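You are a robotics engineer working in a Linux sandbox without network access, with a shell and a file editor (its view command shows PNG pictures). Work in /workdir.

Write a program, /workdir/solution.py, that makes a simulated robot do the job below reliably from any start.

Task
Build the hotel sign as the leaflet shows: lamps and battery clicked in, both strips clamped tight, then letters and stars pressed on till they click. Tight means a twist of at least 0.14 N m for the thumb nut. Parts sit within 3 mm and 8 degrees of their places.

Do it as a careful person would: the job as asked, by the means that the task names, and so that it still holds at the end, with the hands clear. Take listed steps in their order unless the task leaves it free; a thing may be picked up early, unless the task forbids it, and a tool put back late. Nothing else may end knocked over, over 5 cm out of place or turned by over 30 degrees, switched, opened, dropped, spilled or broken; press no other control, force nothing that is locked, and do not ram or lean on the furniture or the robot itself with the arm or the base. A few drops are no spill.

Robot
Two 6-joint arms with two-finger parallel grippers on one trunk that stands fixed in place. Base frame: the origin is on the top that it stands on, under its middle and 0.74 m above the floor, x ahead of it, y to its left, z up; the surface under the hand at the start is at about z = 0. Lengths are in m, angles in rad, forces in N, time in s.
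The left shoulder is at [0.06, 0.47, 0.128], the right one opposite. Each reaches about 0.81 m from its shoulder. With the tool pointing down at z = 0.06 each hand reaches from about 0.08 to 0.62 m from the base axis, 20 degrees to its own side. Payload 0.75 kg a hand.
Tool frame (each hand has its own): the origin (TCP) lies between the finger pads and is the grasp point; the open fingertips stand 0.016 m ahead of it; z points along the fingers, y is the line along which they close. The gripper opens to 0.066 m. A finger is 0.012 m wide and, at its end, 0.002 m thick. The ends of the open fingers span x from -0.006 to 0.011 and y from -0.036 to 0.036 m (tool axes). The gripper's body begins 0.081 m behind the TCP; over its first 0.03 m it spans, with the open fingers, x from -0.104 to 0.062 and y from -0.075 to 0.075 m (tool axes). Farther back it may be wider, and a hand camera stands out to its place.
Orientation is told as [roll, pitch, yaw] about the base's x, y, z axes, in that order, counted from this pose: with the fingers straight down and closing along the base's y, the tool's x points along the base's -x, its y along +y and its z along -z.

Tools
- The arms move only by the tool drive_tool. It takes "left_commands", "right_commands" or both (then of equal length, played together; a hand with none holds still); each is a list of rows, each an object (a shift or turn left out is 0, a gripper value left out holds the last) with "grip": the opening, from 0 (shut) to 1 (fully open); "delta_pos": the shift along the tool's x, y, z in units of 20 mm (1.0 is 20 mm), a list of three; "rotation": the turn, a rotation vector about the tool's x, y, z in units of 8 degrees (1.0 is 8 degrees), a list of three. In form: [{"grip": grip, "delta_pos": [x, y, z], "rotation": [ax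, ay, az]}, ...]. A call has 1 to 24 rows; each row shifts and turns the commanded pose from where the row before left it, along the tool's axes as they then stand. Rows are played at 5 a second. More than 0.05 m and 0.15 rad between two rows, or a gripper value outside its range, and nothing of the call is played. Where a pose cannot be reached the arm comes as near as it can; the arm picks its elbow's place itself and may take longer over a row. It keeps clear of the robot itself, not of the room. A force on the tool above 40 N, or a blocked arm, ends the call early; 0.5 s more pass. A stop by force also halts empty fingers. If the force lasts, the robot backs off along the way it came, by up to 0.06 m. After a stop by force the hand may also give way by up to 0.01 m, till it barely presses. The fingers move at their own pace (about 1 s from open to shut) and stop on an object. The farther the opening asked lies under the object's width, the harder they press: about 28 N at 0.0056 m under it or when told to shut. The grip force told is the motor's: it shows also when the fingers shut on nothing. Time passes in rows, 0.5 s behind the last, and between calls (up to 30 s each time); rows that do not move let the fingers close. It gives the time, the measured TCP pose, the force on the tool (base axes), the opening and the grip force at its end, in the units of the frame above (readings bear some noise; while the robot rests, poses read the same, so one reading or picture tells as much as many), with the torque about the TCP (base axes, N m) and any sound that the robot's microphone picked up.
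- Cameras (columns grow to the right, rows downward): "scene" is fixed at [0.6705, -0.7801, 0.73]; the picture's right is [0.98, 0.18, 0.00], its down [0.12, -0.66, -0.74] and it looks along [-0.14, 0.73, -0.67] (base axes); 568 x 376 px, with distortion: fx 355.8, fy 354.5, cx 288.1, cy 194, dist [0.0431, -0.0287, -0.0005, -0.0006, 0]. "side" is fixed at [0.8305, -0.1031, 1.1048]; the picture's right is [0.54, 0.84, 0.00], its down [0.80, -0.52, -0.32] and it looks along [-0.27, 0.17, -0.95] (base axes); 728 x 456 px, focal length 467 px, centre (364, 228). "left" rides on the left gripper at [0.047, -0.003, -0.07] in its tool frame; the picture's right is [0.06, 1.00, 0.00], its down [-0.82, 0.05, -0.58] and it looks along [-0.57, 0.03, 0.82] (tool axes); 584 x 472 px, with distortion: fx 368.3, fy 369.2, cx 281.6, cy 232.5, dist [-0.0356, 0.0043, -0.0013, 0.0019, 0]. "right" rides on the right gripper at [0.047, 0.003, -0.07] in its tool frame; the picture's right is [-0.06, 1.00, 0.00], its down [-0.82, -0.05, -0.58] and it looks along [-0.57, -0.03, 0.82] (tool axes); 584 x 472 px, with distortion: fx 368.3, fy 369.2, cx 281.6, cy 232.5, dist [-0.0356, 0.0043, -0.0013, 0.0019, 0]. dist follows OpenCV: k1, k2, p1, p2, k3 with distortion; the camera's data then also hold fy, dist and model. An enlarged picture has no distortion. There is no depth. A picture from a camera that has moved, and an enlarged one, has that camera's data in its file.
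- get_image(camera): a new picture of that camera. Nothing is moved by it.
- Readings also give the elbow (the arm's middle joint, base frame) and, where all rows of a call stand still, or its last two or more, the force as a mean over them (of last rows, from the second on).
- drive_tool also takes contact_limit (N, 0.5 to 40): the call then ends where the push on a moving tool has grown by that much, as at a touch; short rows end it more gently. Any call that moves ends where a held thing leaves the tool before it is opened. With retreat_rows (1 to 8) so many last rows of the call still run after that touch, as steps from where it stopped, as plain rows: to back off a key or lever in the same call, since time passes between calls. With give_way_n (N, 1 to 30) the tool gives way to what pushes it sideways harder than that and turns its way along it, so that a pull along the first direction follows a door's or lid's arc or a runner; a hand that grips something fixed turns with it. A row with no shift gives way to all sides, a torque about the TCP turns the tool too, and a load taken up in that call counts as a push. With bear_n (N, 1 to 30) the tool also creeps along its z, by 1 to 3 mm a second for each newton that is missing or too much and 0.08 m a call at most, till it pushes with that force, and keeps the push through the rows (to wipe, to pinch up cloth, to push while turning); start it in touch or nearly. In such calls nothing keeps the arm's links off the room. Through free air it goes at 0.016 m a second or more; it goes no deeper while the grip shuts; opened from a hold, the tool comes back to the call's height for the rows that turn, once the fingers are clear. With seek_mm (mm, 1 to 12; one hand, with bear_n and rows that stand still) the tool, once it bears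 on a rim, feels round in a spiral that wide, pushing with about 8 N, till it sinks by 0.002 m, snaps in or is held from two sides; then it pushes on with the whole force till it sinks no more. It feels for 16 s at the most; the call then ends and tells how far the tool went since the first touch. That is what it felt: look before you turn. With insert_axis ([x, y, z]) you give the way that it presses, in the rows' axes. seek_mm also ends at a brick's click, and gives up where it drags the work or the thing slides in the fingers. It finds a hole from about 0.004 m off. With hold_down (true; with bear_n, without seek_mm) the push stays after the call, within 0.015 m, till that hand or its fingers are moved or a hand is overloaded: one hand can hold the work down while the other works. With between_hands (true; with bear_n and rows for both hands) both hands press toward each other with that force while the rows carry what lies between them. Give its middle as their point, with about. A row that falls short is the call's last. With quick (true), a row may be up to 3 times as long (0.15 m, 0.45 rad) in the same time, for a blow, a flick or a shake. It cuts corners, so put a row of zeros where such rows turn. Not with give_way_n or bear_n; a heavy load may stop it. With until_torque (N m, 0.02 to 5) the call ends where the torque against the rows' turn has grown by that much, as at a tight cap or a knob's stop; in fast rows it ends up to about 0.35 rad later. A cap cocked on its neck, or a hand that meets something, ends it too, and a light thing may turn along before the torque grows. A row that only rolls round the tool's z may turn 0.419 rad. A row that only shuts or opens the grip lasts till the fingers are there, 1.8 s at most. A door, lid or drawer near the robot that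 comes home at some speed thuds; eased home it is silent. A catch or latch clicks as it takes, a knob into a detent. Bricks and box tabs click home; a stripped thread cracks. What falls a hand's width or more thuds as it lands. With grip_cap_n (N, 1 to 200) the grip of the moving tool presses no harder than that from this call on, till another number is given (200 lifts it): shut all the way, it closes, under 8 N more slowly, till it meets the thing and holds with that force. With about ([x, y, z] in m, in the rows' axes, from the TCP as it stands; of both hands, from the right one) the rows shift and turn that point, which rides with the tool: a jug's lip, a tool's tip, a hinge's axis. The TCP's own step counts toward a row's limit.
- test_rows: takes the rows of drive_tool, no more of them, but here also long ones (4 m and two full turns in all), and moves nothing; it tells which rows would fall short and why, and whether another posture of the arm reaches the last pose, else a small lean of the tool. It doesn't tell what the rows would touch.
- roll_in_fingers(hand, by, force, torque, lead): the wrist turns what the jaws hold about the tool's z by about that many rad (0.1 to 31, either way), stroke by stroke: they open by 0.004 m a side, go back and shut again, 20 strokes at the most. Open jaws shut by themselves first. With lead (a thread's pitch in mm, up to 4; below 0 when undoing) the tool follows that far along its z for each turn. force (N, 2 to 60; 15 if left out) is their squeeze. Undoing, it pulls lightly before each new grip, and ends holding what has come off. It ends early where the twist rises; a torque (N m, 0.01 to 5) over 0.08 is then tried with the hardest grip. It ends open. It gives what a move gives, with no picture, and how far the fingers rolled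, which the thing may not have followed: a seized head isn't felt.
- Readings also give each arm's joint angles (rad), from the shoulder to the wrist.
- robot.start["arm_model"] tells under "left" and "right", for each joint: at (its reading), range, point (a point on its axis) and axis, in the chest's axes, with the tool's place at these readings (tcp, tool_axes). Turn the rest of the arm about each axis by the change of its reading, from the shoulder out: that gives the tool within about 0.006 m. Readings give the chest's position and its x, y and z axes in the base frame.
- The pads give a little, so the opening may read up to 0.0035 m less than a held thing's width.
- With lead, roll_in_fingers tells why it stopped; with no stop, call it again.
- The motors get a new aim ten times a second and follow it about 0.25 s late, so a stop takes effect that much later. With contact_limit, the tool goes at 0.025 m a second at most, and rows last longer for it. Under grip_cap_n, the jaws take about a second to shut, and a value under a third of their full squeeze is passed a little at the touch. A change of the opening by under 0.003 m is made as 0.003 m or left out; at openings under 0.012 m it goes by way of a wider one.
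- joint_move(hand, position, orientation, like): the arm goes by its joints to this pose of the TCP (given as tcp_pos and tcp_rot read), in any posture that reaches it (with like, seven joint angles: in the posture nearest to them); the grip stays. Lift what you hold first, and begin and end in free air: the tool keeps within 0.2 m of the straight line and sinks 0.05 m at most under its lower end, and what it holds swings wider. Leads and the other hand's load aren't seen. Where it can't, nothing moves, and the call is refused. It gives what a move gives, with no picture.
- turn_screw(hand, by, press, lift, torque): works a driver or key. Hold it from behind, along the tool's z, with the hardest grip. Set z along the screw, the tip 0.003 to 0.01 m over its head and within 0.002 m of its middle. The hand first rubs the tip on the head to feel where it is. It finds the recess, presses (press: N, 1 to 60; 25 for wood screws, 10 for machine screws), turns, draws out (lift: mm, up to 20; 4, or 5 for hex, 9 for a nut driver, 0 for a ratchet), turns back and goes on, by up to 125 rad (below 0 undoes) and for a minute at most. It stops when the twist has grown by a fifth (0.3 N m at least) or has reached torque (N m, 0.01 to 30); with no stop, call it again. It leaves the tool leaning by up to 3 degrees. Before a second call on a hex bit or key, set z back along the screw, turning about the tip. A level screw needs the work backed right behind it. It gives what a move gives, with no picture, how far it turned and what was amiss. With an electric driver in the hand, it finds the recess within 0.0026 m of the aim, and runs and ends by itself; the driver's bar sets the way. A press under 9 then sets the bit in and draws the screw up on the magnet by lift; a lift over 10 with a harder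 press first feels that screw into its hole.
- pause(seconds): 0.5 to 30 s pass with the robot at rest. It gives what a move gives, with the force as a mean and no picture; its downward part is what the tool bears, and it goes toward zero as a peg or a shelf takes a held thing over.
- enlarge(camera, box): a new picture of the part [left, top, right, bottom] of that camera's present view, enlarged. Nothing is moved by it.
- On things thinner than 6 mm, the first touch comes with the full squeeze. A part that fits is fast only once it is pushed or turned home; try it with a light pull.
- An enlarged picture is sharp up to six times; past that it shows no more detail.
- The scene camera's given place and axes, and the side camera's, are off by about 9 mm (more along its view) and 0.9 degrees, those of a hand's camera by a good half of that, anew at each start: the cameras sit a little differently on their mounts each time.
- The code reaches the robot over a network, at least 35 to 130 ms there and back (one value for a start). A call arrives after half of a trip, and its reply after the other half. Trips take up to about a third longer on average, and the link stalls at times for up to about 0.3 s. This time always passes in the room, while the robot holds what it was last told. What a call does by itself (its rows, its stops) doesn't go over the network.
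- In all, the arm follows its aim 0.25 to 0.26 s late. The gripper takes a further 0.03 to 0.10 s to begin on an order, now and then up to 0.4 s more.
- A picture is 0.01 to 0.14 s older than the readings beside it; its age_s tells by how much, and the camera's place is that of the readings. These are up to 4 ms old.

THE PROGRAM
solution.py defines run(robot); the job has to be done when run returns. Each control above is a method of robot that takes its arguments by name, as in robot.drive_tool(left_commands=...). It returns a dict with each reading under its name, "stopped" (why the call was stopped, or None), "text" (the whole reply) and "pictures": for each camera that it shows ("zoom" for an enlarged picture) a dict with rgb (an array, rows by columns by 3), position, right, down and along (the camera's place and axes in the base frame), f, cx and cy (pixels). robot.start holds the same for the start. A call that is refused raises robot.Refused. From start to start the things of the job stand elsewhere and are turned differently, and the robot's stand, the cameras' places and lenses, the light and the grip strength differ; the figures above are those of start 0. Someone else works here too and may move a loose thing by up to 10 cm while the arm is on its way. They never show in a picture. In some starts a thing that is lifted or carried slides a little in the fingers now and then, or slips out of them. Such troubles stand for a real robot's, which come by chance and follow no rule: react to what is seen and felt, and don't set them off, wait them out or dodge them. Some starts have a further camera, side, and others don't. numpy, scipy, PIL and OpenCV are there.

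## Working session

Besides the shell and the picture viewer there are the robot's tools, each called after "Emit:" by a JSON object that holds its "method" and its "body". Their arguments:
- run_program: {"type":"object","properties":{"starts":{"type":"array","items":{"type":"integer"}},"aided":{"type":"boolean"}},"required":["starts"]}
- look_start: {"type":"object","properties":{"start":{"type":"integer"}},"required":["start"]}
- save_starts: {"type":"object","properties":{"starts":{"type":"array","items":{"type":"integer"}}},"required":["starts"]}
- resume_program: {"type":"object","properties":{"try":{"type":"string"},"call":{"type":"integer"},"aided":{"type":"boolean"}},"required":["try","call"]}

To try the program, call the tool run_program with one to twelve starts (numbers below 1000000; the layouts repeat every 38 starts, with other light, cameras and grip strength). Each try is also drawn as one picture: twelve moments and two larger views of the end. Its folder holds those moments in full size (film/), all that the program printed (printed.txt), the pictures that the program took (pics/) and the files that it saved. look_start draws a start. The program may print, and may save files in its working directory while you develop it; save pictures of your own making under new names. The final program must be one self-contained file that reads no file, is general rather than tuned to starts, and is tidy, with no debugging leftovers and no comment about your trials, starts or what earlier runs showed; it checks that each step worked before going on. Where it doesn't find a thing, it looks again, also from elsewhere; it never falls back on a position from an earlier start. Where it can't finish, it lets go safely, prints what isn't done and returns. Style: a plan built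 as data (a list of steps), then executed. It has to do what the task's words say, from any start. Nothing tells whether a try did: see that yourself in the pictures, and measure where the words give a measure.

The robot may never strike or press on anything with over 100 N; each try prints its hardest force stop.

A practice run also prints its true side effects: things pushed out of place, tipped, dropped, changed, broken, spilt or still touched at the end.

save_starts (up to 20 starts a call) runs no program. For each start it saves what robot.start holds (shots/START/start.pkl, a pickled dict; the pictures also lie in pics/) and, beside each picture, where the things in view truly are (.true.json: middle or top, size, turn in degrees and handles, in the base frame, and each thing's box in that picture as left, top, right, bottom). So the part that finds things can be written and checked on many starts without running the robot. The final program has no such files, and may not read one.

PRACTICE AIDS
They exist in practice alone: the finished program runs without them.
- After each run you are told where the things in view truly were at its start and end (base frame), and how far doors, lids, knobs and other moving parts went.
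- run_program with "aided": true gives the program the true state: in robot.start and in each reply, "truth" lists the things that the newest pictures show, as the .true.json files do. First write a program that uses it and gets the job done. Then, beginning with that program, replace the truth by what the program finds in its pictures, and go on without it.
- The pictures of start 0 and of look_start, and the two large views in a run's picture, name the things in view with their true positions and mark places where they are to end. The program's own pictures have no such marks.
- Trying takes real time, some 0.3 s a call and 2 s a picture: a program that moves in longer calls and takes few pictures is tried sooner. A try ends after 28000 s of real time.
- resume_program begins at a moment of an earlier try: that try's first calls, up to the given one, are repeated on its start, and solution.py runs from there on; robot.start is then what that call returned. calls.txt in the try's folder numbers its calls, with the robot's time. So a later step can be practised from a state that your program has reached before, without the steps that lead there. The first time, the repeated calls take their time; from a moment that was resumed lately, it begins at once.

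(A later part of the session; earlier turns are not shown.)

```bash
cd /workdir && ls && cat mk.sh && wc -l src/*.py && cat exp/scrub.py && ls runs | tail -8
```

```text
__pycache__
ba.py
ba2.py
ba3.py
ba4.py
dev.py
err1.py
exp
lay.py
lay2.py
mk.sh
mont.py
pics
rect.py
runs
shots
sl.sh
solution.py
src
src_old
src_v10
src_v2
src_v3
src_v4
src_v5
src_v6
src_v7
src_v8
src_v9
start0
tmp
#!/bin/bash
cd /workdir; cat src/[a-m]_*.py exp/dbg.py "$@" > solution.py; python3 -m py_compile solution.py
   117 src/a_math.py
   132 src/b_shape.py
   236 src/c_view.py
   158 src/d_models.py
   320 src/e_hand.py
   269 src/f_world.py
   204 src/g_scout.py
   405 src/h_plan.py
   499 src/i_build.py
    60 src/j_run.py
  2400 total

_RNG=np.random.default_rng(int(abs(time.process_time())*1e6)%100000)
def _dir(): a=_RNG.uniform(0,TURN); return np.array([math.cos(a),math.sin(a)])
_aim0=Builder.aim; _scrub0=Builder.scrub
def _aim(s,hand,seat,target,aside):
    if hand.load.kind=='nut' and not getattr(hand.load,'teased',0):
        hand.load.teased=1; aside=aside+1.8*MM*_dir(); log('  TEASE',aside*1000)
    return _aim0(s,hand,seat,target,aside)
def _scrub(s,hand,target):
    d=0.7*MM*_dir(); log('  SCRUB',d*1000)
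    return _scrub0(s,hand,target@flat(d[0],d[1],0))
Builder.aim=_aim; Builder.scrub=_scrub
028_start8
028_start9
029_start10
029_start11
029_start12
029_start17
029_start18
029_start22
```

```bash
cd /workdir && cat src/i_build.py
```

```text
# ---------------------------------------------------------------- handling the parts

# How far above its seat a part first meets its pegs, how far it is lowered from there, and below
# which height it is surely on them (mm).
ENTRY = {"lamp": (6.4, 4, 3.7), "battery": (6.4, 4, 3.7), "letter strip": (13, 7, 8), "star strip": (13, 7, 8),
         "bar": (20, 7, 6), "nut": (10.3, 8, 7.2), "star": (6.7, 4, 4.3), **dict.fromkeys(OUTLINES, (7, 4, 4.3))}
THUMB = {"O": [(-12, 0), (12, 0)], "E": [(-12, 0)], "L": [(-10, -2), (-2, -13), (-12, 5), (3, -15)]}
FEELING = np.vstack([np.zeros((3, 2)), ring(0, 0, 1.2, 6)[[0, 3, 1, 4, 2, 5]], np.zeros(2)]) * MM
SCRUB = stack(np.linspace(-0.02, 0.02, 48), 0.024 * np.sin(np.arange(1, 49) * TURN / 6)).reshape(4, 12, 2)
PAD = frame(p=UP * 3.5 * MM - TIP)
STILL = spread((0.5, 0.3, 0.5), (0.5, 1, 0.5))
SLID = spread((3, 1.2, 3), (2, 7, 2.5))
NEAR = spread((1.5, 1.5, 1.5), (0.5, 0.5, 0.6))
SPINDLE = TIP - (0.5 * MM, 0, 0)
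SNUG, TIGHT = 0.17, 0.27


class Builder(Planner):
    """The skills. Each checks its result and raises Trouble if that isn't as it should be."""

    def __init__(self, robot):
        super().__init__(robot)
        self.scene, self.trying, self.deeper = np.zeros(3), [], Counter()

    # seeing from near by

    def see_thing(self, hand, thing):
        before = thing.pose
        if not self.world.verify([hand.look()], thing):
            raise Trouble(f"the {thing.kind} isn't where it was")
        return offset(before, thing.pose)

    def see_stance(self, thing):
        """From above, a thing on its side looks alike either way round; so look at its top or its underside."""
        hand, face = self.nearer(thing.middle), thing.pose[:3, 2]
        x, y, _ = face * np.sign(face @ (thing.middle - hand.shoulder))
        for view in self.peek(hand, thing.middle, 0.17, 45 * DEG, math.atan2(y, x)):
            poses = thing.pose, thing.pose @ frame(ry(math.pi), UP * thing.shape.top)
            fit = max((view.track(SHAPES[thing.kind], T, spread(3, 2)) for T in poses), key=lambda f: f.support)
            thing.pose = fit.pose

    def check_load(self, hand):
        if hand.width < hand.held - 3 * MM:
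            raise Trouble(f"the {hand.load.kind} has slipped")

    def see_load(self, hand, doubt=STILL):
        """Find how the part lies in the fingers; gives the picture with that part blanked out."""
        self.check_load(hand)
        view, load = hand.look(), hand.load
        fit = view.track(load.shape, hand.pose @ hand.hold, carry(doubt, PAD @ hand.hold))
        if fit.support < max(0.55, hand.support - 0.1):
            slid = view.track(load.shape, hand.pose @ hand.hold, carry(doubt + 2 * SLID, PAD @ hand.hold), 5)
            fit = slid if slid.support > fit.support + 0.08 else fit
        if fit.support < 0.4:
            raise Trouble(f"the {load.kind} can't be made out in the fingers")
        hand.hold, hand.support, load.pose = inv(hand.pose) @ fit.pose, fit.support, fit.pose
        view.hide(load.hull(view))
        return view

    def see_seat(self, hand, view, kind, seat, anew=False):
        """The frame of a seat, from the case and, for what goes on a strip, from that strip."""
        case = self.see_case(hand, view, NEAR * (4 if anew else 1), anew=anew)
        if case is None:
            raise Trouble("the case can't be made out")
        base = "star strip" if kind == "star" else "letter strip" if kind in OUTLINES else None
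        if base:
            for other, place in self.world.built:
                if place[2, 3] > (RIM + 2) * MM:
                    view.hide(Thing(other, case @ place).hull(view))
            place = dict(self.world.built)[base]
            fit = view.fit(SHAPES[base], case @ place, spread((0.7, 0.7, 0.3), (0.1, 0.1, 0.2)), (4, 3, 2))
            case = fit.pose @ flat(0, -np.sign(place[1, 3]) * ROW * MM, -RIM * MM)
        return case @ seat

    def sight(self, hand, seat, anew=False):
        target = self.see_seat(hand, self.see_load(hand), hand.load.kind, seat, anew)
        hand.load.pose = hand.pose @ hand.hold
        return target

    # taking and putting down

    def come_down(self, hand, T, opening):
        hand.glide(T, grip=opening, step=0.015)
        for _ in range(3):
            miss = apply(T, TIP) - hand.tip
            if hand.q[2] < STRETCHED:
                miss[2] = min(miss[2], 0)
            if hand.reply["stopped"] or norm(miss[:2]) < 1.3 * MM and abs(miss[2]) < 2 * MM:
                break
            hand.inch(hand.tip, miss)
        if hand.reply["stopped"] or hand.tip[2] > apply(T, TIP)[2] + 5 * MM:
            raise Trouble("the fingers met something on their way down")

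    def pick(self, thing, seat):
        """Take a thing in the way that suits its seat best, and give the hand that has it."""
        self.scene, sure = thing.middle, False
        for k in range(6):
            if tilt_of(thing.pose) > TOPPLED and not sure:
                sure = True
                self.see_stance(thing)
            hand, T, opening = self.route(thing, seat)
            if not hand:
                if k:
                    raise OutOfReach(f"no way is seen to bring the {thing.kind} to its place")
                if not self.confirm(thing):
                    raise Trouble(f"the {thing.kind} isn't where it seemed to be")
                continue
            grip, self.trying = inv(thing.pose) @ T, [T]
            self.travel(hand, hovering(T, thing.middle))
            hand.spread()
            change = self.see_thing(hand, thing)
            if norm(change[:3]) < 8 * MM and norm(change[3:]) < (6 + 3 * k) * DEG:
                hand.glide(above(thing.pose @ grip, 0.028))
                T, before = thing.pose @ grip, thing.middle
                change = self.see_thing(hand, thing)
                if norm(change[:2]) < 3.5 * MM and norm(change[3:]) < 30 * DEG:
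                    break
        else:
            raise Trouble(f"the {thing.kind} doesn't lie as it seemed to")
        T = thing.pose @ grip if norm(change[3:]) < 5 * DEG else shifted(T, thing.middle - before)
        if opening < hand.width - 0.01:
            hand.grip(opening)
        self.come_down(hand, above(T, -self.deeper[thing.kind]), opening)
        hand.load, hand.hold, hand.support, thing.origin = thing, inv(hand.pose) @ thing.pose, 0.0, thing.pose
        hand.grip(0)
        hand.held = max(hand.width, 8 * MM, min(g[4] for g in GRIPS[thing.kind]) * MM / 2)
        self.check_load(hand)
        self.rise(hand, 0.11 if thing.kind in RAILED[:2] else CLEAR)
        askew = not np.isfinite(firmness(thing.kind, grip[None])[0])
        self.see_load(hand, SLID + askew * spread(1, (8, 4, 15)))
        shallow = (apply(thing.origin @ inv(hand.hold), TIP) - apply(T, TIP))[2]
        self.deeper[thing.kind] = np.clip(self.deeper[thing.kind] + 0.7 * (shallow - 0.7 * MM), 0, 3.5 * MM)
        self.trying = []
        return hand

    def let_go(self, hand):
        """Open the fingers as far as there is room for, and draw the hand back."""
        thing, hand.load = hand.load, None
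        openings = np.minimum(hand.width + np.array([16, 12, 8, 5]) * MM, OPEN)
        over, _ = self.world.relief(thing).gaps(hand, np.tile(above(hand.pose, 2 * MM), (4, 1, 1)), openings)
        hand.grip(openings[np.argmax(np.r_[over[1][:3] >= 0, True])])
        if thing:
            thing.pose = hand.pose @ hand.hold
        self.rise(hand)

    def put(self, hand, pose):
        thing, T = hand.load, pose @ inv(hand.hold)
        self.travel(hand, above(T, CLEAR))
        self.check_load(hand)
        self.scene = pose[:3, 3]
        if self.on_case(pose[:3, 3]):
            view, place = hand.look(), inv(self.case.pose) @ T
            view.hide(Thing(thing.kind, hand.pose @ hand.hold).hull(view))
            case = self.see_case(hand, view, NEAR * 4)
            T = T if case is None else case @ place
        hand.glide(above(T, 0.03), above(T, 0.012))
        miss = apply(above(T, 0.012), TIP) - hand.tip
        if norm(miss[:2]) > 1.5 * MM:
            hand.inch(hand.tip, miss)
        hand.glide(above(T, -MM), step=0.004)
        self.let_go(hand)
        thing.pose = level(thing.pose, self.world.floor(thing.kind, level(thing.pose)))

    def fetch(self, kind, seat):
        """Get a part of this kind into a hand that can set it in; gives that hand and the seat as
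        turned to suit it. On the way the part may be put down and taken anew."""
        if not self.world.of(kind):
            self.hunt(kind, self.home(kind), 41, True)
        if not self.world.of(kind):
            raise Trouble(f"no {kind} is to be found")
        thing = min(self.world.of(kind), key=lambda t: (
            not self.on_case(t.middle), t.misses, min(ease.grip(t.middle) for ease in self.ease.values())))
        thing.misses += 1
        for _ in range(4):
            hand = self.pick(thing, self.case.pose @ seat)
            _, _, pose, turn = self.onward(hand, thing, inv(hand.hold)[None], np.array([hand.width]), np.zeros(1),
                                           self.case.pose @ seat, 1.0)
            if turn is not None:
                return hand, seat @ turn
            if pose is None:
                raise Trouble(f"the {kind} lies badly in the fingers")
            self.put(hand, pose)
        raise OutOfReach(f"the {kind} doesn't get into a hand that reaches its place")

    # setting in

    def heights(self, thing, target):
        """How far the lowest and the highest corner of a part's underside are over its seat."""
        x, y = every(*np.array([thing.shape.low, thing.shape.high]).T * 0.7)
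        z = apply(inv(target) @ thing.pose, stack(x, y, 0.0))[:, 2]
        return z.min(), z.max()

    def clearance(self, thing, target):
        return self.heights(thing, target)[0] - ENTRY[thing.kind][0] * MM

    def aim(self, hand, seat, target, aside):
        """Bring the part to where it comes down square on its pegs as the shoulder sinks; gives the
        seat's frame as seen then."""
        thing = hand.load
        for _ in range(6):
            middle, free = thing.pose[:3, 3], self.clearance(thing, target)
            arc, wanted = hand.levers(middle)[:3, 1], free if 1.5 * MM < free < 9 * MM else 5 * MM
            miss = np.r_[(apply(target, np.r_[aside, 0]) - middle + wanted * arc / arc[2])[:2], wanted - free]
            turn = -yaw_of(inv(target) @ thing.pose) * (thing.kind != "nut")
            if norm(miss) + abs(turn) * norm(thing.shape.high) * 0.7 < 0.65 * MM:
                break
            hand.inch(middle, miss, turn)
            target = self.sight(hand, seat)
        return target

    def enter(self, hand, seat):
        """Thread the held part onto its pegs, pressing if it is one that clicks; gives the seat's frame."""
        thing, bias = hand.load, np.zeros(2)
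        top, depth, down = np.array(ENTRY[thing.kind]) * MM
        self.travel(hand, above(self.case.pose @ seat @ inv(hand.hold), CLEAR))
        self.scene = apply(self.case.pose, seat[:3, 3])
        target = self.sight(hand, seat, anew=True)
        for attempt, feeling in enumerate(FEELING):
            askew = tilt_of(inv(target) @ thing.pose) > 3 * DEG or np.ptp(self.heights(thing, target)) > 4 * MM
            for height in (top + 0.02, top + 0.007) if askew or not attempt else ():
                T = above(target @ inv(hand.hold), height)
                if not np.isfinite(hand.strain(T)):
                    raise Trouble(f"the place of the {thing.kind} is no longer within reach")
                hand.glide(T, step=0.015)
                target = self.sight(hand, seat)
            if not np.isfinite(firmness(thing.kind, inv(hand.hold)[None], 3)[0]):
                raise Trouble(f"the {thing.kind} has slid in the fingers")
            aside = bias + feeling
            target = self.aim(hand, seat, target, aside)
            hand.sink(thing.pose[:3, 3], self.heights(thing, target)[1] - top + depth)
            target = self.sight(hand, seat)
            if thing.kind == "nut" and (stands := self.heights(thing, target)[1]) > top - 2 * MM:
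                self.scrub(hand, target)
                target = self.sight(hand, seat)
                if self.heights(thing, target)[1] < stands - 3 * MM:
                    return target
            if thing.kind not in LAID:
                square = norm((inv(target) @ thing.pose)[:2, 3] - aside) < 1.6 * MM
                most = min(26 + 3 * attempt, 37) if thing.kind in ("lamp", "battery") else 26
                self.press_held(hand, target, most if square else 13)
                if "snap" in hand.heard:
                    return target
            elif self.heights(thing, target)[1] < top - 2 * MM:
                height = max(down - 6 * MM, sticking_out(inv(hand.hold)[None])[0] - MM)
                hand.glide(above(target @ inv(hand.hold), height), step=0.005)
            target = self.sight(hand, seat)
            if self.heights(thing, target)[1] < down:
                return target
            bias = self.misjudged(hand, target)
            hand.sink(thing.pose[:3, 3], self.clearance(thing, target) - 5 * MM)
            target = self.sight(hand, seat)
        raise Trouble(f"the {thing.kind} doesn't go on")

    def scrub(self, hand, target):
        """Rub a part that stands on top of its peg to and fro over it, lane by lane, till it drops on."""
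        middle = hand.load.pose[:3, 3]
        wrist = hand.q[3:5] + np.linalg.solve(hand.levers(middle)[:2, 3:5], (target[:3, 3] - middle)[:2])
        for lanes in SCRUB:
            if hand.rub(wrist + lanes)["stopped"] or (hand.pose @ hand.hold)[2, 3] < middle[2] - 2 * MM:
                break
        hand.sink(middle, 4 * MM)

    def misjudged(self, hand, target):
        """A part that stands level on top of its pegs is at a known height. If it is seen at another, its
        distance from the camera is misjudged, and so it is seen this far beside its true place."""
        seen = inv(target) @ hand.load.pose
        ray = seen[:3, 3] - (inv(target) @ hand.pose @ hand.mount)[:3, 3]
        error = np.clip(seen[2, 3] - ENTRY[hand.load.kind][0] * MM, -1.5 * MM, 3 * MM)
        return error * ray[:2] / ray[2] * (tilt_of(seen) < 4 * DEG)

    def press(self, hand, point, forces, stuck=lambda force: False):
        """Push a point of the tool down, harder and harder till the click, and keep the tool from tipping."""
        upright, extra, firmer = hand.pose[:3, :3], np.zeros(3), np.zeros(3)
        for force in forces:
            if "snap" in hand.heard or hand.reply["stopped"] or stuck(force):
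                break
            tipped = rlog(upright @ hand.pose[:3, :3].T)
            firmer += 0.5 * tipped
            hand.bear(apply(hand.pose, point), UP * force + extra, tipped + firmer)
            extra += 0.6 * (UP * force - hand.force)
        hand.bear(apply(hand.pose, point), UP * 4, rlog(upright @ hand.pose[:3, :3].T) * ("snap" not in hand.heard))

    def press_held(self, hand, target, most):
        """Press the held part down, with more than this force only if it has begun to go onto its pegs."""
        def stuck(force):
            hand.load.pose = hand.pose @ hand.hold
            return force > most and self.heights(hand.load, target)[1] > ENTRY[hand.load.kind][2] * MM

        self.press(hand, TIP, (13, 20, 26, 32, 37), stuck)

    def thumb(self, hand, thing, seat, spot, most):
        """Press on the top of a part that is on its pegs, with the lower edge of the shut fingertips."""
        target = self.see_laid(hand, thing, seat, 5.5 * MM)
        R, spot = (target @ inv(hand.hold))[:3, :3], np.r_[np.array(spot) * MM, thing.shape.top]
        edge = TIP + (np.clip(-R[2, 0] / (6 * DEG), -1, 1) * 5 * MM, 0, 0)
        hand.glide(frame(R, apply(thing.pose, spot) + UP * 0.02 - R @ edge), grip=32 * MM)
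        self.see_laid(hand, thing, seat, 5.5 * MM)
        hand.grip(0)
        hand.glide(frame(R, apply(thing.pose, spot) + UP * 5 * MM - R @ edge), step=0.008)
        for _ in range(4):
            point = apply(hand.pose, edge)
            miss = apply(thing.pose, spot) + UP * 2 * MM - point
            if norm(miss * (1, 1, 0.5)) < 1.2 * MM:
                break
            hand.inch(point, miss)
        self.press(hand, edge, (13, 22, 30, most))
        self.rise(hand)

    def keep(self, thing, seat):
        self.world.things.remove(thing)
        self.expected[thing.kind] -= 1
        self.world.build(self.world.built + [(thing.kind, seat)])

    # the steps

    def see_laid(self, hand, thing, seat, most):
        """Check that a part that was let go lies at most this high over its seat; gives the seat's frame."""
        if hand.width < 30 * MM or thing.kind in LAID:
            hand.spread()
        view, loose = hand.look(), spread((1, 1, 3), (1, 1, 0.5))
        fit = view.track(thing.shape, self.case.pose @ above(seat, max(most - 4 * MM, 0)), NEAR + loose)
        thing.pose = fit.pose
        view.hide(thing.hull(view))
        camera, target = view.camera, self.see_seat(hand, view, thing.kind, seat)
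        thing.pose = view.camera @ inv(camera) @ fit.pose
        if fit.support < 0.5 or norm((inv(target) @ thing.pose)[:2, 3]) > 2.5 * MM or self.heights(thing, target)[1] > most:
            raise Trouble(f"the {thing.kind} hasn't come down on its seat")
        return target

    def click(self, kind, seat):
        hand, seat = self.fetch(kind, seat)
        thing, hand.heard = hand.load, ""
        self.enter(hand, seat)
        self.let_go(hand)
        for spot, most in zip(THUMB.get(kind, [(0, 0)]) * 4, (42, 48, 54, 60)):
            if "snap" not in hand.heard:
                self.thumb(hand, thing, seat, spot, most)
        if "snap" not in hand.heard:
            self.see_laid(hand, thing, seat, 1.3 * MM)
        self.keep(thing, seat)

    def lay(self, kind, seat):
        hand, seat = self.fetch(kind, seat)
        thing = hand.load
        self.enter(hand, seat)
        self.let_go(hand)
        off = inv(self.see_laid(hand, thing, seat, (8 if kind == "nut" else 4.5) * MM)) @ thing.pose
        self.keep(thing, seat @ (flat(0, 0, off[2, 3]) if kind == "nut" else level(off, 0)))

    def see_nut(self, hand, seat):
        """Where the fingertips should be to turn the nut, and how high the nut stands over its seat."""
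        view, (_, last) = hand.look(), self.world.built[-1]
        nut = Thing("nut", self.case.pose @ last)
        nut.pose = view.track(nut.shape, nut.pose, NEAR + spread((0.5, 0.5, 1.5), 0)).pose
        view.hide(nut.hull(view))
        camera, target = view.camera, self.see_seat(hand, view, "nut", seat)
        height = (inv(target) @ view.camera @ inv(camera) @ nut.pose)[2, 3]
        self.world.build(self.world.built[:-1] + [("nut", above(seat, max(height, 0)))])
        return target[:3, 3] + UP * NUT_GRIP, height

    def tighten(self, kind, seat):
        relief = self.world.relief()
        hand = min(self.hands, key=lambda h: self.spindle(h, self.case.pose @ seat, relief)[1])
        q, cost = self.spindle(hand, self.case.pose @ seat, relief)
        if not np.isfinite(cost):
            raise OutOfReach("no hand can turn the nut where it is")
        self.scene = apply(self.case.pose, seat[:3, 3])
        (first, last), upright = q[[0, -1], 5] - hand.error[5], hand.fk(q[0])
        self.travel(hand, above(upright, 0.06))
        hand.spread()
        self.see_seat(hand, hand.look(), "case", np.eye(4), anew=True)
        for height in (0.025, 0.002):
            goal, R = self.see_nut(hand, seat)[0], upright[:3, :3]
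            hand.glide(frame(R, goal + UP * height - R @ SPINDLE), grip=32 * MM, step=0.015)
        for _ in range(math.ceil(70 / (last - first))):
            for _ in range(3):
                goal, height = self.see_nut(hand, seat)
                point = apply(hand.pose, SPINDLE)
                if norm((goal - point) * (1, 1, 0.55)) < 1.4 * MM:
                    break
                hand.inch(point, goal - point)
            hand.grip(0)
            tight = self.twist(hand, last)
            hand.grip(32 * MM)
            if tight:
                self.rise(hand)
                if height > 2.5 * MM:
                    raise Trouble("the nut is stiff but not down")
                return self.world.build(self.world.built[:-1] + [("nut", seat)])
            for _ in range(3):
                if hand.tip[2] < goal[2] - 3.5 * MM:
                    hand.inch(hand.tip, UP * (goal[2] - hand.tip[2]))
            hand.roll(first, SPINDLE)
        raise Trouble("the nut doesn't come tight")

    def check_nut(self, hand):
        if abs(hand.width - 21 * MM) > 3 * MM:
            raise Trouble("the fingers have no hold of the nut")

    def twist(self, hand, last):
        """Turn the nut till the wrist is at its end or it is tight, which is then told."""
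        self.check_nut(hand)
        hand.roll(last, SPINDLE, until_torque=SNUG)
        for _ in range(20):
            self.check_nut(hand)
            if hand.torque > TIGHT or hand.q[5] > last - 0.1:
                break
            hand.roll(hand.q[5] + 0.2, SPINDLE)
        tight = hand.torque > TIGHT
        if hand.torque > 0.1:
            hand.roll(hand.q[5], SPINDLE)
        return tight

    def bring(self, jobs, *later, shunned=()):
        """Drag the case to where the hands reach the places of these parts with ease."""
        for k in range(8):
            drag = self.case_drag(jobs, list(later), shunned, 0.5 + 0.5 * k)
            if not drag:
                return
            self.drag(*drag)

    def drag(self, hand, hold, width, path):
        start, opening = self.case.pose, min(width + 12 * MM, OPEN)
        self.scene = start[:3, 3]
        self.travel(hand, above(start @ hold, CLEAR))
        hand.spread()
        case = self.see_seat(hand, hand.look(), "case", np.eye(4), anew=True)
        if apart(start, case) > 0.015:
            return
        hand.glide(above(case @ hold, 0.028), grip=opening)
        self.come_down(hand, self.see_seat(hand, hand.look(), "case", np.eye(4)) @ hold, opening)
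        hold = inv(self.case.pose) @ hand.pose
        hand.grip(0)
        behind = np.zeros(3)
        for part in np.array_split(path, math.ceil(len(path) / 5)) + [path[-1:]]:
            if abs(hand.width - width) > 5 * MM or hand.reply["stopped"] or apart(self.case.pose, path[-1]) < 4 * MM:
                break
            hand.glide(*shifted(part @ hold, behind + UP * 1.5 * MM), step=0.016)
            behind += (apply(part[-1] @ hold, TIP) - hand.tip) * (1, 1, 0)
            self.case.pose = level(hand.pose @ inv(hold), 0)
            self.see_case(hand, hand.look(), spread((2, 2, 1), (0.3, 0.3, 4)), 100, anew=False)
            if apart(self.case.pose, part[-1]) > 0.025:
                break
        hand.grip(min(hand.width + 12 * MM, OPEN))
        self.rise(hand)
        self.look_at_case(hand)

    def look_at_case(self, hand):
        for slant in (25, 40, 10):
            for view in self.peek(hand, self.case.pose[:3, 3], 0.25, slant * DEG):
                if self.see_case(hand, view, spread((5, 5, 1), (0.3, 0.3, 5)), 20) is not None:
                    return
        raise Trouble("the case can't be made out")

    def clear(self):
        for hand in self.hands:
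            self.park(hand)

    # after trouble

    def set_aside(self, hand):
        """Put down what a hand holds: on a free spot, where it came from, or else right below the hand."""
        thing = hand.load
        hand.grip(0)
        if hand.width > 3 * MM:
            hand.held = hand.width
            self.rise(hand)
            relief = self.world.relief(thing)
            _, _, pose, _ = self.onward(hand, thing, inv(hand.hold)[None], np.array([hand.width]), np.zeros(1), None)
            for pose in [pose] * (pose is not None) + [thing.origin]:
                free = (relief.height(apply(pose, thing.shape.point), 1) < pose[2, 3] + 5 * MM).all()
                if free and np.isfinite(relief.cost(hand, above(pose, 3 * MM) @ inv(hand.hold), hand.width)):
                    return self.put(hand, pose)
            P = np.vstack([apply(hand.pose @ hand.hold, thing.shape.point), hand.tip])
            hand.glide(shifted(hand.pose, -UP * (P[:, 2] - relief.height(P, 1)).min()), step=0.008)
        self.scene = hand.tip
        self.let_go(hand)
        self.world.things.remove(thing)

    def recover(self):
        """Empty the hands and look again at the case and at the place where things went wrong."""
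        self.failed, self.trying = self.failed + self.trying, []
        for hand in self.hands:
            if hand.load:
                self.set_aside(hand)
            elif hand.tip[2] < CLEAR - 0.01:
                self.let_go(hand)
        if not self.world.of("case"):
            return
        self.look_at_case(self.nearer(self.case.middle))
        for distance, slant in ((0.27, 27), (0.22, 5), (0.22, 40)):
            self.seek(self.scene * (1, 1, 0), distance, slant * DEG, True)
            if not any(n > 0 for kind, n in self.missing().items() if kind not in FURNITURE):
                return
        for kind in self.expected:
            if kind not in FURNITURE:
                self.hunt(kind, self.scene, 6, True)
```

```bash
cd /workdir && ./mk.sh exp/scrub.py && wc -l solution.py && cat src/j_run.py && cat exp/dbg.py
```

```text
2547 solution.py


# ---------------------------------------------------------------- the plan

Step = namedtuple("Step", "title skill arguments")


def make_plan():
    def places(kind, z, *xys):
        return [(kind, flat(x * MM, y * MM, z * MM)) for x, y in xys]

    lamps, battery = places("lamp", FLOOR, *LAMP_PLACES), places("battery", FLOOR, BATTERY_PLACE)
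    strips = places("letter strip", RIM, (0, -ROW)) + places("star strip", RIM, (0, ROW))
    bars = places("bar", RIM + STRIP, (-END, 0), (END, 0))
    nuts = places("nut", RIM + STRIP + BAR, (-END, 0), (END, 0))
    letters = [job for letter, x in LETTER_X.items() for job in places(letter, RIM + STRIP, (x, -ROW))]
    stars = places("star", RIM + STRIP, *((x, ROW) for x in STAR_X))
    return [
        Step("look round", Builder.look_round, ()),
        Step("set the case within reach", Builder.bring, (lamps, battery + strips + bars + nuts, letters + stars)),
        *(Step("click in a lamp", Builder.click, job) for job in lamps),
        Step("set the case within reach", Builder.bring, (battery + strips + bars + nuts, letters + stars)),
        *(Step("click in the battery", Builder.click, job) for job in battery),
        *(Step(f"lay on the {job[0]}", Builder.lay, job) for job in strips),
        *(Step("lay on a clamp bar", Builder.lay, job) for job in bars),
        *(step for job in nuts for step in (Step("put on a thumb nut", Builder.lay, job),
                                            Step("tighten that nut", Builder.tighten, job))),
        Step("set the case within reach", Builder.bring, (letters + stars,)),
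        *(Step(f"press on the {job[0]}", Builder.click, job) for job in letters + stars),
        Step("take the hands away", Builder.clear, ()),
    ]


def perform(builder, step, tries=10):
    """Do a step, with a fresh look and a new try after each trouble; tells whether it got done."""
    trouble, shunned = None, []
    for _ in range(tries):
        try:
            if trouble:
                builder.recover()
            if isinstance(trouble, OutOfReach):
                shunned.append(builder.case.pose)
                builder.bring([step.arguments] * 3, shunned=shunned)
            step.skill(builder, *step.arguments)
            return True
        except (Trouble, builder.robot.Refused) as error:
            trouble = error
            print(f"{step.title}: {error}")
    return False


def run(robot):
    builder, plan = Builder(robot), make_plan()
    for k, step in enumerate(plan):
        if not perform(builder, step):
            print("Not done:", "; ".join(s.title for s in plan[k:-1]))
            perform(builder, Step("let go", Builder.recover, ()), 2)
            perform(builder, plan[-1], 2)
            return
    print("The sign is built.")


import time, pickle, resource
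_LOG=open('log.txt','w',buffering=1)
np.set_printoptions(precision=1,suppress=True,linewidth=220)
def log(*a): print(*a,file=_LOG)
def six(d): return np.r_[d[:3]/MM,d[3:]/DEG]
def p4(T): return np.r_[T[:3,3]/MM,yaw_of(T)/DEG,tilt_of(T)/DEG]
def ints(a): return np.round(a).astype(int)
def lean_of(T): return round(math.acos(np.clip(-T[2,2],-1,1))/DEG*(1 if T[2,0]>=0 else -1))
_CALLS=[0]; _DEPTH=[0]
def _note(s,tag,r,q0):
    n=s.name
    extra=[(k,v) for k,v in r.items() if not k.startswith(('left','right','chest','time','text','stopped','pictures','truth','stops so'))]
    log('    ',n[0],tag,'#%d'%_CALLS[0],'t',r['time'],'tip',s.tip*1000,'dq',ints((s.q-q0)*1000),'lag',ints((s.aim-s.q)*1000),'F',s.force,'Mz',r[n+'_moment'][2],'w %.1f'%(s.width*1000),r[n+'_gripper_force'],r['stopped'] or '',extra or '')
def _wrap(name):
    f=getattr(Hand,name)
    def g(s,*a,**k):
        q0=s.q; _DEPTH[0]+=1
        try: r=f(s,*a,**k)
        finally: _DEPTH[0]-=1
        if not _DEPTH[0]: _note(s,name,s.reply,q0)
        return r
    setattr(Hand,name,g)
for _n in ('jump','play','glide','inch','bear','roll','grip','sink','rub'): _wrap(_n)
_N=[0]; _LAST=[]
def shot(v,items,tag,keep=False):
    im=np.clip(v.rgb,0,255).astype(np.uint8)[:,:,::-1].copy()
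    free=v.free; v.free=getattr(v,'free0',free)
    _N[0]+=1
    pickle.dump(dict(png=cv2.imencode('.png',im)[1],f=v.f,c=v.c,free=cv2.imencode('.png',v.free)[1],camera=v.camera,poses=[T for _,T in items],built=_B[0].world.built if _B else []),open(f'v{_N[0]:03d}_{tag}.pkl','wb'))
    for shape,T in items:
        _,uv,n,col,w,J=v.edges(shape,T)
        if not len(uv): continue
        gap,clear=v.match(uv,n,col,2)
        for p,g,c in zip(uv,gap,clear):
            x,y=p.round().astype(int)
            cv2.rectangle(im,(x,y),(x,y),(0,255,0) if abs(g)<1 and c>0.4 else (255,0,255),-1)
    v.free=free
    cv2.imwrite(f'v{_N[0]:03d}_{tag}.jpg',im,[1,90]); return 'v%03d'%_N[0]
def dump(sc,name='world.pkl'):
    pickle.dump(dict(things=[(t.kind,t.pose,t.shape is TRAY) for t in sc.world.things],state=sc.calibration.state),open(name,'wb'))
def after(cls,name):
    def deco(h):
        f=getattr(cls,name)
        def g(s,*a,**k):
            try: r=f(s,*a,**k)
            except Trouble as e:
                if not hasattr(e,'seen'):
                    e.seen=1; log('!!! TROUBLE in',name,e,shot(_LAST[0],[(t.shape,t.pose) for t in _B[0].world.things],'trouble') if _LAST else '')
                raise
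            h(s,r,*a,**k); return r
        setattr(cls,name,g)
    return deco
_B=[]; _FIT=[]
@after(Hand,'look')
def _(s,v): _LAST[:]=[v]; v.free0=v.free.copy()
@after(View,'track')
def _(s,f,*a,**k): _FIT[:]=[f]
@after(World,'settle')
def _(s,f,*a,**k): _FIT[:]=[f]
@after(World,'find')
def _(s,out,views,wanted,*a,**k):
    if any(n>0 for n in wanted.values()): log('  find',{k:n for k,n in wanted.items() if n>0},' | '.join('%s %.2f/%.2f %s'%(o.kind,o.fit.support,o.fit.share,ints(p4(o.pose))) for o in out))
@after(Scout,'find_all')
def _(s,r,views,*a,**k): log('  shots',*[shot(v,[(t.shape,t.pose) for t in s.world.things],'survey') for v in views])
_CS=['']
@after(Scout,'see_case')
def _(s,T,h,v,*a,**k):
    _CS[0]='case %.2f %s'%(_FIT[0].support,None if T is None else p4(T))
    if T is None or not h.load and k.get('anew',True): log('  ',_CS[0],'err',h.error/DEG,shot(v,[(s.case.shape,s.case.pose if T is None else T)],'case'))
@after(Scout,'confirm')
def _(s,r,thing): log('  confirm',thing.kind,r,'%.2f'%_FIT[0].support,p4(thing.pose),shot(_LAST[0],[(thing.shape,thing.pose)],'confirm'))
@after(Scout,'survey')
def _(s,r): dump(s)
@after(Planner,'route')
def _(s,r,thing,seat): log('  route',thing.kind,ints(p4(thing.pose)),r[0] and (r[0].name,'lean',lean_of(r[1]),'open',round(r[2]*1000),'tip',ints(apply(inv(thing.pose)@r[1],TIP)*1000).tolist(),'elbow %.2f'%r[0].ik(r[1])[2]))
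@after(Planner,'onward')
def _(s,r,hand,thing,holds,*a):
    if len(holds)==1: log('  onward %.1f'%r[0],r[2] is not None and (ints(p4(r[2])).tolist(),'SEAT' if r[3] is not None else 'REST','lean',lean_of(r[2]@holds[0]),'elbow %.2f'%hand.ik(r[2]@holds[0])[2]),'tip',apply(holds[0],TIP)*1000,'firm',firmness(thing.kind,holds))
@after(Planner,'case_drag')
def _(s,r,*a): log('  DRAG',ints(p4(s.case.pose)),r and ('->',ints(p4(r[3][-1])).tolist(),r[0].name,ints(apply(r[1],TIP)*1000).tolist(),'lean',lean_of(r[1]),len(r[3])))
@after(Builder,'see_thing')
def _(s,r,hand,thing): log('  thing %.2f'%_FIT[0].support,p4(thing.pose),'change',six(r),shot(_LAST[0],[(thing.shape,thing.pose)],'thing'))
@after(Builder,'see_load')
def _(s,v,hand,doubt=None):
    if doubt is not None: log('  load %.2f'%hand.support,'K',hand.hold[:3,3]*1000,shot(v,[(hand.load.shape,hand.load.pose)],'load'))
@after(Builder,'sight')
def _(s,T,hand,seat,anew=False):
    P=hand.pose@hand.hold
    log('  sight %.2f rel'%hand.support,six(offset(T,P)),'K',hand.hold[:3,3]*1000,_CS[0],shot(_LAST[0],[(hand.load.shape,P),(s.case.shape,T@inv(seat))],'sight'))
@after(Builder,'see_nut')
def _(s,r,hand,*a): log('  nut height %.1f'%(r[1]*1000),'miss',(r[0]-apply(hand.pose,SPINDLE))*1000,_CS[0],shot(_LAST[0],[(s.case.shape,s.case.pose)],'nut'))
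@after(Builder,'keep')
def _(s,r,thing,seat): log('  KEPT',thing.kind,p4(seat),shot(_LAST[0],[(s.case.shape,s.case.pose)],'kept'))
@after(Builder,'see_laid')
def _(s,T,hand,thing,*a): log('  laid rel',six(offset(T,thing.pose)),_CS[0],shot(_LAST[0],[(thing.shape,thing.pose)],'laid'))
for _n in ('thumb','pick','put','fetch','enter','click','lay','tighten','bring','drag','recover'): after(Builder,_n)(lambda *a,**k:None)
class _Counted:
    def __init__(s,r): s.r=r; s.start=r.start; s.Refused=r.Refused
    def __getattr__(s,n):
        f=getattr(s.r,n)
        def g(*a,**k):
            try: out=f(*a,**k)
            except s.Refused as e: log('!!! REFUSED',n,e); raise
            _CALLS[0]+=1; return out
        return g
def _save(b,k):
    r=b.robot; rel=b.world.reliefs; b.world.reliefs={}; b.robot=None
    for h in b.hands: h.robot=None
    st=dict(things=[(t.kind,t.pose,t.shape is TRAY,t.misses) for t in b.world.things],built=b.world.built,expected=b.expected,cal=(b.calibration.state,b.calibration.doubt,[b.calibration.last[h] for h in b.hands]),
        hands=[{k:v for k,v in h.__dict__.items() if k not in('reply','error')} for h in b.hands],step=k,calls=_CALLS[0])
    pickle.dump(st,open(f'step{k:02d}.pkl','wb')); b.robot=r; b.world.reliefs=rel
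    for h in b.hands: h.robot=r
def _restore(robot,f):
    st=pickle.load(open(f,'rb')); b=Builder.__new__(Builder); b.robot=robot; b.world=World(); b.scene=np.zeros(3); b.failed=[]; b.trying=[]; b.deeper=Counter(); b.expected=st['expected']
    for k,T,tr,m in st['things']:
        t=Thing(k,T); t.misses=m; b.world.things.append(t)
        if tr: t.shape=TRAY
    b.world.build(st['built']); hs=[]
    for d in st['hands']:
        h=Hand.__new__(Hand); h.__dict__.update(d); h.robot=robot; h.reply=dict(stopped=None); hs.append(h)
    b.hands=b.left,b.right=tuple(hs); c=b.calibration=Calibration(b.hands); c.state[:]=st['cal'][0]; c.doubt=st['cal'][1]; c.known=True; c.last=dict(zip(hs,st['cal'][2]))
    b.ease={h:Ease(h,b.world.of('leaflet')) for h in b.hands}
    _CALLS[0]=st['calls']; return b,st['step']
RESUME=None; STOP=99; TRIES=8
def run(robot):
    robot=_Counted(robot); plan=make_plan()
    b,k0=_restore(robot,RESUME) if RESUME else (Builder(robot),0)
    _B[:]=[b]
    for k,step in list(enumerate(plan))[k0:STOP]:
        if k: _save(b,k)
        log('STEP',k,step.title,'call',_CALLS[0],'t',max(h.reply.get('time',0) for h in b.hands),'cpu %.0f MB %.0f'%(time.process_time(),resource.getrusage(resource.RUSAGE_SELF).ru_maxrss/1024))
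        if not perform(b,step,TRIES): print('FAILED at',k,step.title); log('FAILED'); return
    log('DONE'); print('DONE')
```

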